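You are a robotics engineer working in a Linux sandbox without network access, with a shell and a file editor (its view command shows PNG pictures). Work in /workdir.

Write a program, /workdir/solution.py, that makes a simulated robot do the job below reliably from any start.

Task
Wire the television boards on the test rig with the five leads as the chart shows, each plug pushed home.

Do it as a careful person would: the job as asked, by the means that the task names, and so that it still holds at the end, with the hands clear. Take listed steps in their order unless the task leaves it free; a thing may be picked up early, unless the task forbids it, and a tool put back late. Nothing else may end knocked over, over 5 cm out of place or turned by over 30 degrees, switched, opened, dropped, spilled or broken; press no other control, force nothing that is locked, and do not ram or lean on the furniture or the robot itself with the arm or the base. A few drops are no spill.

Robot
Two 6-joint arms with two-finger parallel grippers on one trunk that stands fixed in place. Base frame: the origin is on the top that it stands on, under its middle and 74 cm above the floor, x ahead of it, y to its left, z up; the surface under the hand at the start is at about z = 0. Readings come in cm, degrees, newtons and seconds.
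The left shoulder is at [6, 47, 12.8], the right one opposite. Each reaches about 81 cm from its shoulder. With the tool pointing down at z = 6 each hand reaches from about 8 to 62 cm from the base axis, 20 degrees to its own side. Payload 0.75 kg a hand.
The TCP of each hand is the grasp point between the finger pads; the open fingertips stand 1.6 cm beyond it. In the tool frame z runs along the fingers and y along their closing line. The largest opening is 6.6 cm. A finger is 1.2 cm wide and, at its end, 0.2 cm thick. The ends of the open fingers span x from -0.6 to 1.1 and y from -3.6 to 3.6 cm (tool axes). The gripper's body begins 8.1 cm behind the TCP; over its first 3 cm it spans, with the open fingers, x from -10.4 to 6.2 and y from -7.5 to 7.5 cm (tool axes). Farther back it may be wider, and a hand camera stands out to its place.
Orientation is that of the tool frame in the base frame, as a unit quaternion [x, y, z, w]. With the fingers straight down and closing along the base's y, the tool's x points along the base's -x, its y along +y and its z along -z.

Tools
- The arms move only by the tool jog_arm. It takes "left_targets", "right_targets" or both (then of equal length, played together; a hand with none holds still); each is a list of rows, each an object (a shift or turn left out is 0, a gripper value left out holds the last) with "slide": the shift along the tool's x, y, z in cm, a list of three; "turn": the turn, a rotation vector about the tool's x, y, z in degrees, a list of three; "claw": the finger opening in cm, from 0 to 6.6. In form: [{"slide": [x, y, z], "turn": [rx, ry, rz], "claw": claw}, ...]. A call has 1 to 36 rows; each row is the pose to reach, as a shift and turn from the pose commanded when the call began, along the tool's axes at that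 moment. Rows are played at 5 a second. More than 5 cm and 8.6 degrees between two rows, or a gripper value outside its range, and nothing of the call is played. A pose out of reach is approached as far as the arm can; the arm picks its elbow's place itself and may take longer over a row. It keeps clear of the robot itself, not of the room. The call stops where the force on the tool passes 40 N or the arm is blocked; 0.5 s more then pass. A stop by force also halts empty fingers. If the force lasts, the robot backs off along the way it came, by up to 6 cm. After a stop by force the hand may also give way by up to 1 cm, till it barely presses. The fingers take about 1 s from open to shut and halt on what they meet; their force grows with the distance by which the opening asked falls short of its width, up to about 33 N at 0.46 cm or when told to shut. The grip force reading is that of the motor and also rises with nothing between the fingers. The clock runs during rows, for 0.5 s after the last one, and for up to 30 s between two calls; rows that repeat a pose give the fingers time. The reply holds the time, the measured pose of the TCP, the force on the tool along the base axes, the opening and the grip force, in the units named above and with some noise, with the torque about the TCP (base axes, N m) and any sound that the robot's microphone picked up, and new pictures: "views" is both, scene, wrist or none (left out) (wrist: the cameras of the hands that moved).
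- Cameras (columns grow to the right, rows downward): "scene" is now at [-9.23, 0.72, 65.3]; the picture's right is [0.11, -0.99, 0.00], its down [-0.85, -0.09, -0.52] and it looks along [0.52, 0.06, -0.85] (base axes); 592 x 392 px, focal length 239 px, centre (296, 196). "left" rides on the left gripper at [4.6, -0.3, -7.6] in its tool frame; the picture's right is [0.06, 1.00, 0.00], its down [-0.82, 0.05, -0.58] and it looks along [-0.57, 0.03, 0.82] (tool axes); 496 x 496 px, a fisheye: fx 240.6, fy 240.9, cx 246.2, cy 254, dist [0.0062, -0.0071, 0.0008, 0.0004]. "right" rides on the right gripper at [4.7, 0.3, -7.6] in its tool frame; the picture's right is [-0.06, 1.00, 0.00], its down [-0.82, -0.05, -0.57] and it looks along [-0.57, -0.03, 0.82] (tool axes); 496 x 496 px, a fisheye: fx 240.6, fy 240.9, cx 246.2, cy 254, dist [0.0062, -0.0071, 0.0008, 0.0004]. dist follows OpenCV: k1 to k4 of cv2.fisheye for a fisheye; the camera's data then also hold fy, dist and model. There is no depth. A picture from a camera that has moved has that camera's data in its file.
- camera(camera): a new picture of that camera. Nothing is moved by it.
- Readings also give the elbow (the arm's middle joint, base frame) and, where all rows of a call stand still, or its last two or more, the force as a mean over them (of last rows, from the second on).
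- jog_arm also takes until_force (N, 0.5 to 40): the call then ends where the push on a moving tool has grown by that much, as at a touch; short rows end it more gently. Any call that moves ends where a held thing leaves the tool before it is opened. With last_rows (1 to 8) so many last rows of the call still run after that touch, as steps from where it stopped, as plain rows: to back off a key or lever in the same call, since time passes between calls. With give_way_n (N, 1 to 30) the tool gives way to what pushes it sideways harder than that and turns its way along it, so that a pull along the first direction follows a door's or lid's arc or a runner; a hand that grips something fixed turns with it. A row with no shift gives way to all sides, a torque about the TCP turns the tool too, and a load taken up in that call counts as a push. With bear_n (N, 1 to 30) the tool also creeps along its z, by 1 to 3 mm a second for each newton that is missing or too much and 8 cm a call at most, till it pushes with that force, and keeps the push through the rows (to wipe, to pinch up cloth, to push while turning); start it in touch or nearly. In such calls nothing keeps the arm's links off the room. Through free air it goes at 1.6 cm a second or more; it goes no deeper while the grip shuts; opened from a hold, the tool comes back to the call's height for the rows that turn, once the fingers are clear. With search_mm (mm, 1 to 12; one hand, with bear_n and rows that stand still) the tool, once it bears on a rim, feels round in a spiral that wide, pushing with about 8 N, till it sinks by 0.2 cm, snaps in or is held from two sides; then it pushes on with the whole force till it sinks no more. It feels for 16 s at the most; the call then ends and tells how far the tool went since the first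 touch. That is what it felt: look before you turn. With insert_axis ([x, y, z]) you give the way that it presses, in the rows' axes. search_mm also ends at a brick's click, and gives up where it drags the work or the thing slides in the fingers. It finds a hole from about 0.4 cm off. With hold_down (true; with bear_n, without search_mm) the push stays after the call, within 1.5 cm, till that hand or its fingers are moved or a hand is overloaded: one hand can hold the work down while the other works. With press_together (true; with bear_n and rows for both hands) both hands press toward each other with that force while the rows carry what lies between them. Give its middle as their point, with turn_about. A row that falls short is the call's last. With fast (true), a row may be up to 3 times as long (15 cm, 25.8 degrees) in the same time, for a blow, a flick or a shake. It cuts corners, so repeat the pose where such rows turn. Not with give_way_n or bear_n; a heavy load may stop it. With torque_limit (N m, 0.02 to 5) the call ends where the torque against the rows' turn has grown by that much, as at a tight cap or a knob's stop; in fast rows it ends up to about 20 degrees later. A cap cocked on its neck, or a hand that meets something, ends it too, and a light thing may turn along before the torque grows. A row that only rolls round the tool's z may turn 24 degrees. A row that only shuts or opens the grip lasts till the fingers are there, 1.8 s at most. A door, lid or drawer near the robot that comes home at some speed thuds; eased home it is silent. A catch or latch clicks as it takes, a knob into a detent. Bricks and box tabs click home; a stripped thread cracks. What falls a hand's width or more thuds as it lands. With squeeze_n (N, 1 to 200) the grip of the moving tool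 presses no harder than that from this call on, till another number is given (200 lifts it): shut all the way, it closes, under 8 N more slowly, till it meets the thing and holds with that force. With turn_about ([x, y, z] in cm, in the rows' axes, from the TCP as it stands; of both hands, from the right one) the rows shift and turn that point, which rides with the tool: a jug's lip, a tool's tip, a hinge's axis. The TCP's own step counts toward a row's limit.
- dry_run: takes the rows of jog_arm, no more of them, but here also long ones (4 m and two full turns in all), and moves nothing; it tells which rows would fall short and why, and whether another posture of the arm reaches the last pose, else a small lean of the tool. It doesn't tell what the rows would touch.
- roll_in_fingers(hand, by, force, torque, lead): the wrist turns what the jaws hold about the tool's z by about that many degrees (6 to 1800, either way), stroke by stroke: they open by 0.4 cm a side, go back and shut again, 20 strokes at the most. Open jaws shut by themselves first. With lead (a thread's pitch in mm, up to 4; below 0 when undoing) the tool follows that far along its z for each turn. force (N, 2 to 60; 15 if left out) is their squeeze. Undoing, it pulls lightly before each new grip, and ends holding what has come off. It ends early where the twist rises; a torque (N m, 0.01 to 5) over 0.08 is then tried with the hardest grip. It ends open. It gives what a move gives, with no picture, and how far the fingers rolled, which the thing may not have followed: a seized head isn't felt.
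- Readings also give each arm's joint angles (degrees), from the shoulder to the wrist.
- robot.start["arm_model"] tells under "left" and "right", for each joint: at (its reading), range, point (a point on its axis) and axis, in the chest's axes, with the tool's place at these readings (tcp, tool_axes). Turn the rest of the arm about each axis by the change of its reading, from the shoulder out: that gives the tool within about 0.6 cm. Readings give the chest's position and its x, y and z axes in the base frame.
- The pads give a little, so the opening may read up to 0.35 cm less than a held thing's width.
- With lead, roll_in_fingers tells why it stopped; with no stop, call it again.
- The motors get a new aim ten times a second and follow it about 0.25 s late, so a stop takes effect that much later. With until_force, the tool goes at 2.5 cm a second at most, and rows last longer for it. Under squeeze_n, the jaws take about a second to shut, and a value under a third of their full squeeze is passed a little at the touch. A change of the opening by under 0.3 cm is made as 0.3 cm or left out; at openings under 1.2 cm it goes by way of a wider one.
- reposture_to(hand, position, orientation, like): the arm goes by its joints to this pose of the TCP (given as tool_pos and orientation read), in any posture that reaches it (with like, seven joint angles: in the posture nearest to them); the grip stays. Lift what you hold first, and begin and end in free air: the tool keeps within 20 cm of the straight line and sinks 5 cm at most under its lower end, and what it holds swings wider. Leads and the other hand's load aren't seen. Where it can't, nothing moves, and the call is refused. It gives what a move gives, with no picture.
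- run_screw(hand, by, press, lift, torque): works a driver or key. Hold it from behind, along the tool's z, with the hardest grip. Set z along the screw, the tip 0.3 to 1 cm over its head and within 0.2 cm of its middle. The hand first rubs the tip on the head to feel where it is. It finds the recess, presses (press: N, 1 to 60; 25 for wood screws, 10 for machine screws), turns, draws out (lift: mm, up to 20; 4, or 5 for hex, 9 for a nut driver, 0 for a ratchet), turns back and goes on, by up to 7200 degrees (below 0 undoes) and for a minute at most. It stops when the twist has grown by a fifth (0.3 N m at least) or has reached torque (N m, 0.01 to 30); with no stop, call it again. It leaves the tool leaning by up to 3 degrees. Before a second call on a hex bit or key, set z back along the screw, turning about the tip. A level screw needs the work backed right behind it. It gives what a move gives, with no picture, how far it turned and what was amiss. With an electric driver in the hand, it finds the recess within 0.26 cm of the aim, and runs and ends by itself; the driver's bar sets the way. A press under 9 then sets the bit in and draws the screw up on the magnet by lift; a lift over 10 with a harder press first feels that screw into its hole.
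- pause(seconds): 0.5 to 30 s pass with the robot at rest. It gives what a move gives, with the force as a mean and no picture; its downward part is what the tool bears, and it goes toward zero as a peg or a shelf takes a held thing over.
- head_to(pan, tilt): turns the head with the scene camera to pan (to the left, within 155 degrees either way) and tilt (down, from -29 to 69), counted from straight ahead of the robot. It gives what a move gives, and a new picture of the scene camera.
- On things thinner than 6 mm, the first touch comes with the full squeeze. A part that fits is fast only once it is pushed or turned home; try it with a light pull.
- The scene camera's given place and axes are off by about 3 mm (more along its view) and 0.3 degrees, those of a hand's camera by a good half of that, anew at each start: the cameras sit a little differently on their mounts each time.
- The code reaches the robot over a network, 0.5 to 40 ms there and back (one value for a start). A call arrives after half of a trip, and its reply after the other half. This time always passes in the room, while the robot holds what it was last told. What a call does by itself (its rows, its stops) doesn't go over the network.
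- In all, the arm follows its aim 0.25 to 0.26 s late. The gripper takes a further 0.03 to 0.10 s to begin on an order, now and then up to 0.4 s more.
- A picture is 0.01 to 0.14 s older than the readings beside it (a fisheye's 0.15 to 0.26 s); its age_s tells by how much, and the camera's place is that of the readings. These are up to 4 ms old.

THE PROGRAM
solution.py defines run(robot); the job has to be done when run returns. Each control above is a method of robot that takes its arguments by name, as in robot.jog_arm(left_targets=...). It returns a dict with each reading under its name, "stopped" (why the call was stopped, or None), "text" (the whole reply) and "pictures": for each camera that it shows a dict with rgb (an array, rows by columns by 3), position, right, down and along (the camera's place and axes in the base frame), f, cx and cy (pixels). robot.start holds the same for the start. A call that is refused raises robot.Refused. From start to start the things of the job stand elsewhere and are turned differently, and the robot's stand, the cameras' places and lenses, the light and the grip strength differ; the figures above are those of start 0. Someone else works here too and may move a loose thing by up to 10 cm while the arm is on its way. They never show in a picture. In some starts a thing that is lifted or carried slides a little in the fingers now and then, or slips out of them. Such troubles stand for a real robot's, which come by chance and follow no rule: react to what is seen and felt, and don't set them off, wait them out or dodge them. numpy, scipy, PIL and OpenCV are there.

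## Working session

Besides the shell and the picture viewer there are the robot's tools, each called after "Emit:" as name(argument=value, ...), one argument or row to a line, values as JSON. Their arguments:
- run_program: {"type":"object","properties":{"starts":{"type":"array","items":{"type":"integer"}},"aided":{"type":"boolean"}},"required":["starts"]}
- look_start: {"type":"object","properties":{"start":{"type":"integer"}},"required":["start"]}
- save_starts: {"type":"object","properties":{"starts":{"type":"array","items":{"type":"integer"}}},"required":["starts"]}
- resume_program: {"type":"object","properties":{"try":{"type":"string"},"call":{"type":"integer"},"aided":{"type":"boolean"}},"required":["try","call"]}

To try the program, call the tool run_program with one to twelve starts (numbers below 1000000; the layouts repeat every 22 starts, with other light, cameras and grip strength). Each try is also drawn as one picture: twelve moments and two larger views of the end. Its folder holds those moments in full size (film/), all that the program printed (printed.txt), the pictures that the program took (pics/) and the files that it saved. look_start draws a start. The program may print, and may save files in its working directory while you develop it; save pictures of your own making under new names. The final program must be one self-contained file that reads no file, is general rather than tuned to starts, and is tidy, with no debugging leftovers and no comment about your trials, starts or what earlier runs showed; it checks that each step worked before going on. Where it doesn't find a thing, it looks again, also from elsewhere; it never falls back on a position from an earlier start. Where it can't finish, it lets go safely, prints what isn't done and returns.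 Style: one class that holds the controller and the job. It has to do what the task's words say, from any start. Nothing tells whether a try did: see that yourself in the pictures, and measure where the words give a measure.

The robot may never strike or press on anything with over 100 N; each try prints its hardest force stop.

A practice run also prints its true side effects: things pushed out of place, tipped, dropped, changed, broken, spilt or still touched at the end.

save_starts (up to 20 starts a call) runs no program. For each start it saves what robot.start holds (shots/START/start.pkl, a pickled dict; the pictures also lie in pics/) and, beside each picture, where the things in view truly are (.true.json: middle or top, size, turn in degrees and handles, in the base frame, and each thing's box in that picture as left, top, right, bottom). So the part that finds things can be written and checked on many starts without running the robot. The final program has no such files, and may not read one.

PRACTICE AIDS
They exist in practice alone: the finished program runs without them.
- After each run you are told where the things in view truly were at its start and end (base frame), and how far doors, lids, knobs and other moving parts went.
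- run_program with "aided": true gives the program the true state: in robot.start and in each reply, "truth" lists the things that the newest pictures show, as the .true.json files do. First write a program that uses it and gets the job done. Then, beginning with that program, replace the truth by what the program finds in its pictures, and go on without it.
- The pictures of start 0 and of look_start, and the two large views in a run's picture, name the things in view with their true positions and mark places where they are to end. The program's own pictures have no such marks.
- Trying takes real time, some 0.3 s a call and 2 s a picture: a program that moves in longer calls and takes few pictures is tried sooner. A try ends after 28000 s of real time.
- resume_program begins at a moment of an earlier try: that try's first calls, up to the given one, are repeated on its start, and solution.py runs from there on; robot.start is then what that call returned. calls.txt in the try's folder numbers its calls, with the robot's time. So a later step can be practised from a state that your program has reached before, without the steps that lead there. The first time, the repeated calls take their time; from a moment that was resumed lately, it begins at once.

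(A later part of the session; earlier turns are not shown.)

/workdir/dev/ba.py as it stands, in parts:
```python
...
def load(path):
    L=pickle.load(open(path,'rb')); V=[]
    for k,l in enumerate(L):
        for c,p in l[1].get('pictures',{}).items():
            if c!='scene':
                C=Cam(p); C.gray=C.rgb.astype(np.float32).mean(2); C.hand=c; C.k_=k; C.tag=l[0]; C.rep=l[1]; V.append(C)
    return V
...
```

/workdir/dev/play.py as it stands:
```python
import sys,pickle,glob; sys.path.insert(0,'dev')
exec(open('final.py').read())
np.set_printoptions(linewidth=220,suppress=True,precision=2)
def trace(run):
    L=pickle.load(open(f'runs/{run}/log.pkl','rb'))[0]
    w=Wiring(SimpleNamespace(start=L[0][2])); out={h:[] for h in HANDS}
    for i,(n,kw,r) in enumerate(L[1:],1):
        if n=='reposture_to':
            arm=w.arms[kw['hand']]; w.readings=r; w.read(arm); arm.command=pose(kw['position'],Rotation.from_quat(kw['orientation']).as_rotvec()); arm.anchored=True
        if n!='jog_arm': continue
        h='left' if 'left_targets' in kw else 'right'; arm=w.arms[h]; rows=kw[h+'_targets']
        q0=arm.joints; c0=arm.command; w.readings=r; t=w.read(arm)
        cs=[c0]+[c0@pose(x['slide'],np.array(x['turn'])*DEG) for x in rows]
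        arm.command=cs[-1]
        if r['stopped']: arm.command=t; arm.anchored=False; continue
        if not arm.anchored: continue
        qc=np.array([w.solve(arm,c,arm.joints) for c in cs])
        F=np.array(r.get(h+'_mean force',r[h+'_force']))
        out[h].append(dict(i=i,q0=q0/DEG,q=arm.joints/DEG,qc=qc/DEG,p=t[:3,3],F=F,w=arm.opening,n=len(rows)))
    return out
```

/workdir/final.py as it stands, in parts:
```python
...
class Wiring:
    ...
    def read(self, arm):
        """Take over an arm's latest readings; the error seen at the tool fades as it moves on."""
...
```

View /workdir/dev/v/a.png

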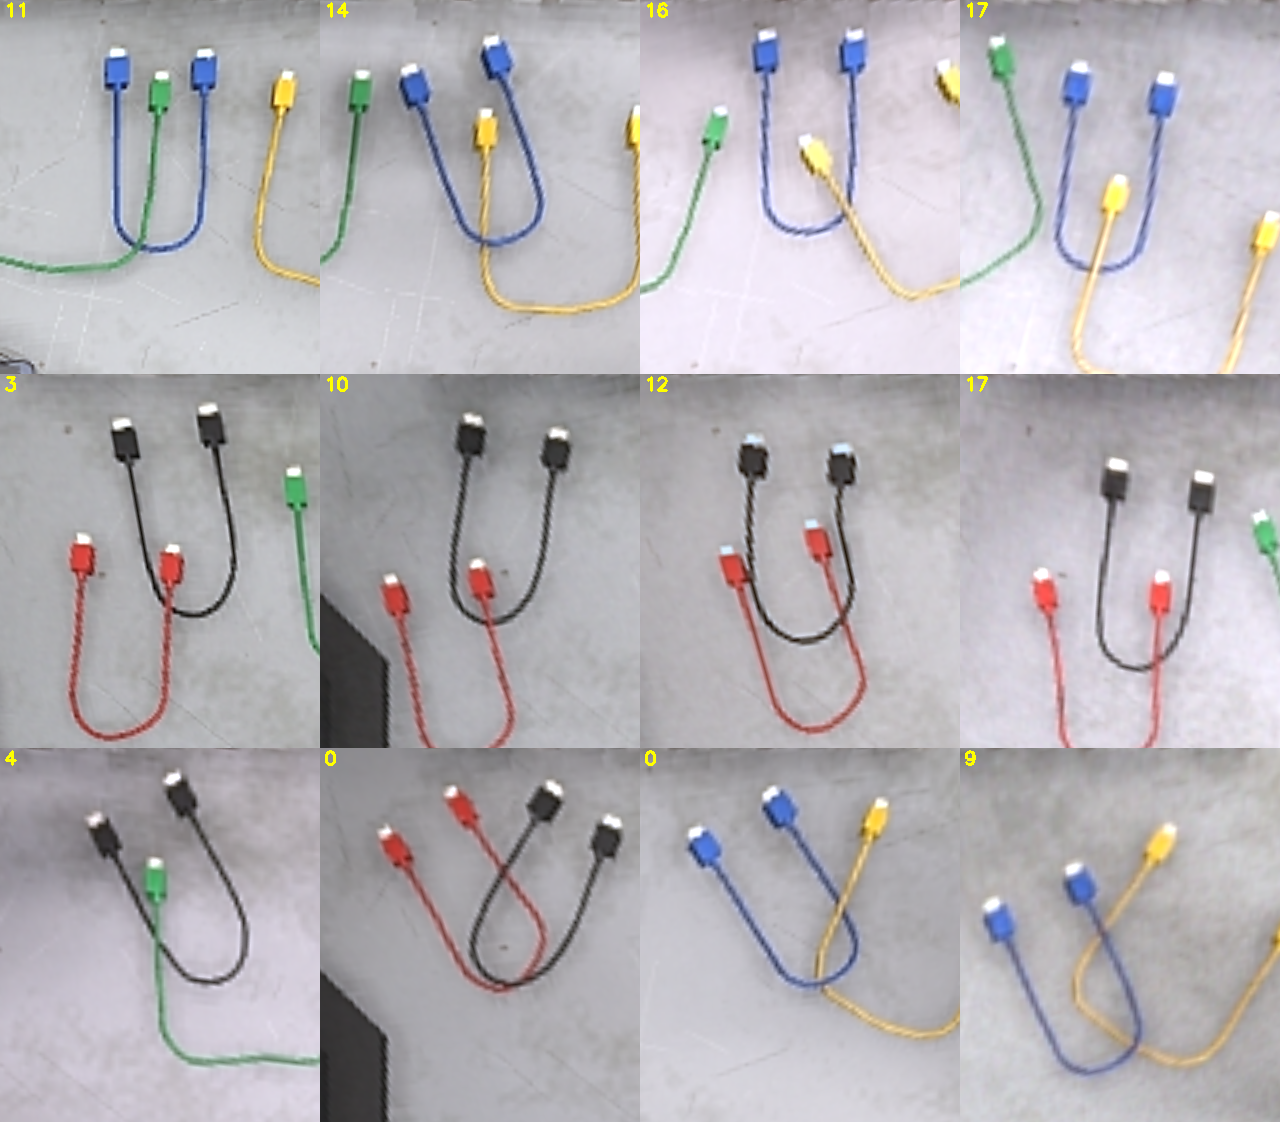

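```bash
cd /workdir && python - <<'EOF'
import re,glob
for f in ['009_start1','010_start0','010_start3','010_start5','010_start10']:
    L=open(f'runs/{f}/printed.txt').read().split('\n')
    cur=None
    for i,l in enumerate(L):
        if '> press' in l:
            prev=[x for x in L[max(0,i-3):i] if 'tip' in x]
            cur=[l.split('press')[1].strip()[:9]+' '+(re.search(r'tip (\[[^]]*\])',prev[-1]).group(1) if prev else '')]
        elif cur is not None and 'move (' in l:
            F=re.search(r'move \((\d+)',l).group(1); t=re.search(r'tip \[([^]]*)\]',l).group(1).split()
            cur.append(f"{F}:{float(t[0]):.2f}"+('S' if 'snap' in l else ''))
            last=t
        elif cur is not None and '< press' in l:
            print(f[4:],' '.join(cur),'| yz',last[1],last[2],l.split('press')[1]); cur=None
EOF
```

```text
start1 right 9 [ [-0.06  0.08 -0.04] 4:0.02 8:0.05 12:0.10 16:0.21 20:0.61S | yz -0.01 -0.03  True
start1 left 4 [0 [-0.13 -0.04  0.  ] 4:0.01 8:0.06 12:0.15 16:0.32 20:0.67S | yz 0.01 -0.04  True
start1 right 5 [ [-0.13 -0.12 -0.04] 4:-0.16 8:-0.05 12:-0.05 16:-0.05 20:-0.04 | yz -0.24 0.11  FAILED
start1 right 5 [ [-0.18  0.08 -0.08] 4:0.05 8:0.09 12:0.11 16:0.29 20:0.66S | yz -0.04 -0.09  True
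start1 right 8 [ [-0.36  0.04 -0.03] 4:0.06 8:0.06 12:0.25 16:0.28 20:0.68S | yz -0.02 -0.04  True
start1 right 6 [ [-0.06  0.04 -0.06] 4:0.07 8:0.16 12:0.20 16:0.36 20:0.70S | yz -0. -0.11  True
start1 right 7 [ [-0.27 -0.05 -0.07] 4:-0.01 8:-0.01 12:-0.01 16:-0.06 20:-0.06 | yz -0.17 -0.05  FAILED
start1 right 7 [ [-0.38 -0.02 -0.1 ] 4:-0.05 8:-0.07 12:-0.07 16:-0.08 20:-0.08 | yz -0.17 0.11  FAILED
start1 right 7 [ [-0.1  -0.08  0.11] 4:-0.04 8:-0.05 12:-0.04 16:-0.06 20:-0.05 | yz -0.05 0.06  FAILED
start1 right 7 [ [-0.12  0.06 -0.08] 4:-0.01 8:0.06 12:0.22 16:0.29 20:0.62S | yz 0.02 -0.11  True
start1 left 3 [0 [-0.09  0.03 -0.07] 4:0.09 8:0.14 12:0.24 16:0.32 20:0.43 24:0.82S | yz -0.02 -0.14  True
start1 left 2 [0 [ 0.02 -0.12  0.05] 4:0.02 8:0.14 12:0.20 16:0.32 20:0.74S | yz 0. -0.06  True
start1 left 1 [0 [-0.04  0.08 -0.04] 4:0.01 8:0.11 12:0.21 16:0.30 20:0.68S | yz 0.05 -0.05  True
start1 left 0 [0 [-0.13 -0.06 -0.06] 4:-0.08 8:-0.07 12:0.06 16:0.20 20:0.60S | yz 0. -0.02  True
start0 right 9 [ [-0.11 -0.02 -0.01] 4:-0.07 8:0.03 12:0.14 16:0.19 20:0.63S | yz -0.02 0.03  True
start0 left 4 [0 [-0.39 -0.02 -0.05] 4:0.05 8:0.06 12:0.12 16:0.36 20:0.39 24:0.72S | yz 0.06 0.05  True
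start0 right 5 [ [-0.1   0.05  0.09] 4:0.12 8:0.12 12:0.11 16:0.12 20:0.11 | yz 0.06 0.17  FAILED
start0 right 5 [ [0.04 0.11 0.05] 4:0.10 8:0.10 12:0.35 16:0.43 20:0.78S | yz -0. -0.06  True
start0 right 8 [ [-0.12  0.1  -0.01] 4:0.00 8:0.07 12:0.11 16:0.12 20:0.24 24:0.71S | yz -0.01 -0.02  True
start0 right 6 [ [-0.07  0.09 -0.07] 4:0.04 8:0.11 12:0.14 16:0.34 20:0.70S | yz 0.01 -0.04  True
start0 right 7 [ [0.   0.04 0.06] 4:0.05 8:0.13 12:0.16 16:0.22 20:0.39 24:0.72S | yz 0.02 -0.03  True
start0 left 3 [0 [-0.01 -0.01 -0.04] 4:0.06 8:0.12 12:0.18 16:0.26 20:0.71S | yz -0.04 -0.09  True
start0 left 2 [0 [-0.08  0.03 -0.08] 4:-0.07 8:-0.04 12:0.08 16:0.24 20:0.74S | yz -0.02 -0.08  True
start0 left 1 [0 [-0.04  0.   -0.09] 4:0.01 8:0.04 12:0.06 16:0.11 20:0.26 24:0.65S | yz -0.01 -0.05  True
start0 left 0 [0 [-0.06 -0.15 -0.  ] 4:-0.09 8:-0.06 12:0.02 16:0.27 20:0.65S | yz -0.01 0.  True
start3 right 9 [ [-0.09 -0.02 -0.05] 4:-0.06 8:0.06 12:0.16 16:0.35 20:0.69S | yz 0.01 -0.06  True
start3 left 4 [0 [-0.05  0.04 -0.04] 4:0.07 8:0.12 12:0.20 16:0.38 20:0.77S | yz -0.03 -0.07  True
start3 right 5 [ [-0.08 -0.06 -0.07] 4:0.04 8:0.15 12:0.19 16:0.31 20:0.77S | yz -0.02 -0.04  True
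start3 right 8 [ [ 0.05 -0.1   0.04] 4:0.11 8:0.14 12:0.30 16:0.74S | yz 0. -0.08  True
start3 right 6 [ [-0.08  0.06 -0.08] 4:0.06 8:0.12 12:0.31 16:0.41 20:0.71S | yz -0.02 -0.04  True
start3 right 7 [ [-0.15 -0.07 -0.07] 4:-0.11 8:-0.00 12:0.08 16:0.12 20:0.25 24:0.70S | yz 0.04 -0.04  True
start3 left 3 [0 [-0.33 -0.06  0.06] 4:0.11 8:0.12 12:0.13 16:0.13 20:0.13 24:0.12 | yz 0.11 0.05  FAILED
start3 left 3 [0 [ 0.07 -0.09  0.09] 4:0.15 8:0.15 12:0.15 16:0.14 20:0.14 24:0.14 | yz -0.09 0.17  FAILED
start3 left 3 [0 [0.12 0.   0.12] 4:0.13 8:0.13 12:0.13 16:0.13 20:0.12 24:0.14 | yz -0. 0.13  FAILED
start3 left 3 [0 [ 0.   -0.12 -0.15] 4:0.18 8:0.27 12:0.28 16:0.51 20:0.85S | yz 0.02 -0.16  True
start3 left 2 [0 [0.   0.11 0.01] 4:0.10 8:0.20 12:0.22 16:0.31 20:0.78S | yz -0.07 -0.02  True
start3 left 0 [0 [ 0.04 -0.01 -0.07] 4:0.03 8:0.13 12:0.24 16:0.34 20:0.73S | yz 0.01 -0.06  True
start3 left 1 [0 [ 0.18 -0.02  0.03] 4:0.61 8:0.61 12:0.61 16:0.62 20:0.64 24:0.66 28:0.72 32:1.17 | yz 0.1 0.04  FAILED
start3 left 1 [0 [-0.02  0.01 -0.05] 4:0.07 8:0.13 12:0.17 16:0.34 20:0.68S | yz -0.03 -0.03  True
start5 right 9 [ [-0.05  0.1  -0.05] 4:-0.05 8:-0.00 12:0.05 16:0.52S | yz -0. 0.05  True
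start5 left 4 [0 [-0.09 -0.08  0.  ] 4:0.01 8:0.14 12:0.31 16:0.41 20:0.76S | yz -0.1 -0.  True
start5 right 5 [ [-0.09  0.06 -0.06] 4:0.06 8:0.15 12:0.32 16:0.43 20:0.75S | yz -0.05 -0.06  True
start5 right 8 [ [-0.13  0.06 -0.09] 4:-0.03 8:0.07 12:0.19 16:0.63S | yz 0.03 0.01  True
start5 right 6 [ [0.03 0.01 0.1 ] 4:0.05 8:0.06 12:0.06 16:0.35 20:0.79S | yz -0.02 -0.07  True
start5 right 7 [ [-0.02  0.13 -0.06] 4:0.05 8:0.16 12:0.29 16:0.36 20:0.74S | yz -0.06 0.01  True
start5 left 3 [0 [ 0.04 -0.01 -0.01] 4:0.13 8:0.15 12:0.27 16:0.32 20:0.83S | yz -0.06 -0.08  True
start5 left 2 [0 [-0.05  0.03 -0.07] 4:-0.00 8:0.11 12:0.28 16:0.45 20:0.76S | yz -0.04 -0.04  True
start5 left 0 [0 [ 0.03 -0.12 -0.04] 4:0.04 8:0.06 12:0.13 16:0.45 20:0.70S | yz -0.02 -0.01  True
start5 left 1 [0 [-0.06 -0.11 -0.03] 4:-0.06 8:0.02 12:0.03 16:0.12 20:0.18 24:0.68S | yz -0.01 0.02  True
start10 right 9 [ [-0.03 -0.01 -0.07] 4:-0.05 8:0.09 12:0.18 16:0.68S | yz -0.05 -0.1  True
start10 left 4 [0 [-0.12  0.08 -0.03] 4:-0.03 8:0.10 12:0.13 16:0.17 20:0.31 24:0.70S | yz 0.08 -0.01  True
start10 right 5 [ [-0.19  0.04 -0.07] 4:0.00 8:0.04 12:0.05 16:0.22 20:0.68S | yz -0.02 0.01  True
start10 right 8 [ [-0.12 -0.04 -0.06] 4:0.04 8:0.15 12:0.28 16:0.70S | yz 0.01 -0.05  True
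start10 right 7 [ [-0.12  0.05 -0.07] 4:-0.01 8:0.08 12:0.10 16:0.15 20:0.29 24:0.73S | yz 0.03 -0.05  True
start10 right 6 [ [0.07 0.01 0.04] 4:0.08 8:0.14 12:0.22 16:0.31 20:0.76S | yz -0.02 -0.07  True
start10 left 3 [0 [ 0.06 -0.02  0.01] 4:0.10 8:0.16 12:0.23 16:0.32 20:0.76S | yz -0.06 -0.06  True
start10 left 2 [0 [-0.1  -0.01  0.03] 4:0.03 8:0.08 12:0.12 16:0.37 20:0.69S | yz -0.02 -0.04  True
start10 left 0 [0 [-0.12 -0.09 -0.02] 4:-0.04 8:0.02 12:0.18 16:0.53S | yz -0.01 0.05  True
start10 left 1 [0 [-0.09  0.11 -0.03] 4:0.07 8:0.12 12:0.17 16:0.41 20:0.75S | yz -0.04 -0.1  True
```

```bash
cd /workdir && python - <<'EOF'
import pickle,numpy as np
np.set_printoptions(precision=1,suppress=True)
for f in ['009_start1','010_start0','010_start3','010_start10']:
    L,shots,to_rig,states=pickle.load(open(f'runs/{f}/log.pkl','rb'))
    out=[]
    for i,(n,kw,r) in enumerate(L):
        if n=='jog_arm':
            h='left' if 'left_targets' in kw else 'right'
            if kw[h+'_targets'][0].get('claw')==0.0:
                p=L[i-1][2]; q=L[i-2][2]
                out.append(f"{h[0]} {q.get(h+'_mean force',[0,0,0])[2]:.0f},{p.get(h+'_mean force',p[h+'_force'])[2]:.0f}>{r[h+'_force'][2]:.0f}{'!' if r['stopped'] else ''}")
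    print(f,' | '.join(out))
EOF
cat dev/play4.py
```

```text
009_start1 r 1,0>2 | l -2,1>5 | r 0,2>4 | r 2,1>3 | r 2,2>6 | r 2,1>6 | l 1,2>4 | l 2,1>4 | l 2,2>4 | l 2,2>3
010_start0 r 0,1>6 | l 7,10>8 | r 2,2>5 | r 2,2>4 | r -0,1>5 | r 2,2>3 | l 9,8>8 | l 13,10>14 | l 16,16>5! | l 17,17>16 | l 2,18>1! | l 13,14>31
010_start3 r 1,1>6 | l -0,6>8 | r 1,2>15 | r 2,2>4 | r 9,10>7 | r 1,2>3 | r 2,2>5 | l 2,8>15 | l 2,5>14 | l 2,10>22 | l 9,13>15 | l 9,5>4 | l 3,6>5 | l -0,2>5
010_start10 r 1,1>6 | l -2,1>4 | r 0,9>6 | r 2,1>6 | r 4,2>1 | r 1,2>4 | r -1,8>7 | l 1,2>12 | l 2,2>6 | l 2,2>1 | l 6,6>6 | l 0,4>3
exec(open('dev/play.py').read())
import os
runs=['009_start1','010_start0','010_start3','010_start5','010_start10']
if not os.path.exists('dev/play.pkl'):
    A=[]
    for run in runs:
        T=trace(run); L=pickle.load(open(f'runs/{run}/log.pkl','rb'))[0]; w=Wiring(SimpleNamespace(start=L[0][2]))
        for h in HANDS:
            for d in T[h]:
                d['J']=w.kinematics(w.arms[h],d['q']*DEG)[1]; d['r']=np.hypot(*(d['p']-w.arms[h].points[0])[:2])
            A.append([d for d in T[h] if d['p'][2]>3.2 and np.linalg.norm(d['F'])<11 and np.abs(d['qc'][-1]-d['q']).max()<2.6 and abs(d['qc'][-1][0]-d['q'][0])<0.8])
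    pickle.dump(A,open('dev/play.pkl','wb'))
A=pickle.load(open('dev/play.pkl','rb'))
def ev(play,sag,gs,gp,slope=np.zeros(6),sslope=np.zeros(6),show=False):
    E=[];Q=[]
    for D in A:
        s=sag.copy(); p=play.copy()
        for d in D:
            u=(d['r']-45)/15; pp=p+slope*u; ss=s+sslope*u
            q=d['q0'].copy()
            for c in d['qc'][1:]: q=np.clip(q,c-ss-pp,c-ss+pp)
            way=np.sign(np.round(d['qc'][-1]-ss-q,6)/pp)*(np.abs(np.abs(d['qc'][-1]-ss-q)-pp)<1e-6)
            e=q-d['q']
            if np.abs(d['q']-d['q0']).max()<4 and d['p'][2]<7: E.append(d['J'][:3]@e*DEG); Q.append(e)
            e=np.clip(e,-.5,.5)*np.abs(way); s=s+gs*e; p=np.maximum(p+gp*e*way,0.01)
    E=np.array(E)
    if show: print(len(E),'rms xyz',np.sqrt((E**2).mean(0)).round(3),'joints',np.sqrt((np.array(Q)**2).mean(0)))
    return np.sqrt((np.minimum(E**2,0.4**2)).mean(0)[1:].sum())+0.1*np.sqrt(np.mean(np.minimum(np.array(Q)**2,0.5)))
P=JOINT_PLAY/DEG; S=JOINT_SAG/DEG
np.set_printoptions(precision=3)
for gs,gp in ((0,0),(.15,0),(.3,0),(.6,0),(.15,.15),(.3,.3),(.1,.05)): print(gs,gp,end=' '); ev(P,S,gs,gp,show=True)
from scipy.optimize import minimize
f=lambda x: ev(x[:6],np.r_[0,x[6],x[7],x[8],0,0],x[9],x[10],np.r_[0,x[11],x[12],0,0,0],np.r_[0,x[13],x[14],0,0,0])
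r=minimize(f,np.r_[P,-.75,-.45,-.1,.15,.05,.1,0,-.1,0],method='Powell',options=dict(maxfev=900,xtol=0.02,ftol=1e-3)); x=r.x; print(x)
ev(x[:6],np.r_[0,x[6],x[7],x[8],0,0],x[9],x[10],np.r_[0,x[11],x[12],0,0,0],np.r_[0,x[13],x[14],0,0,0],show=True)
```

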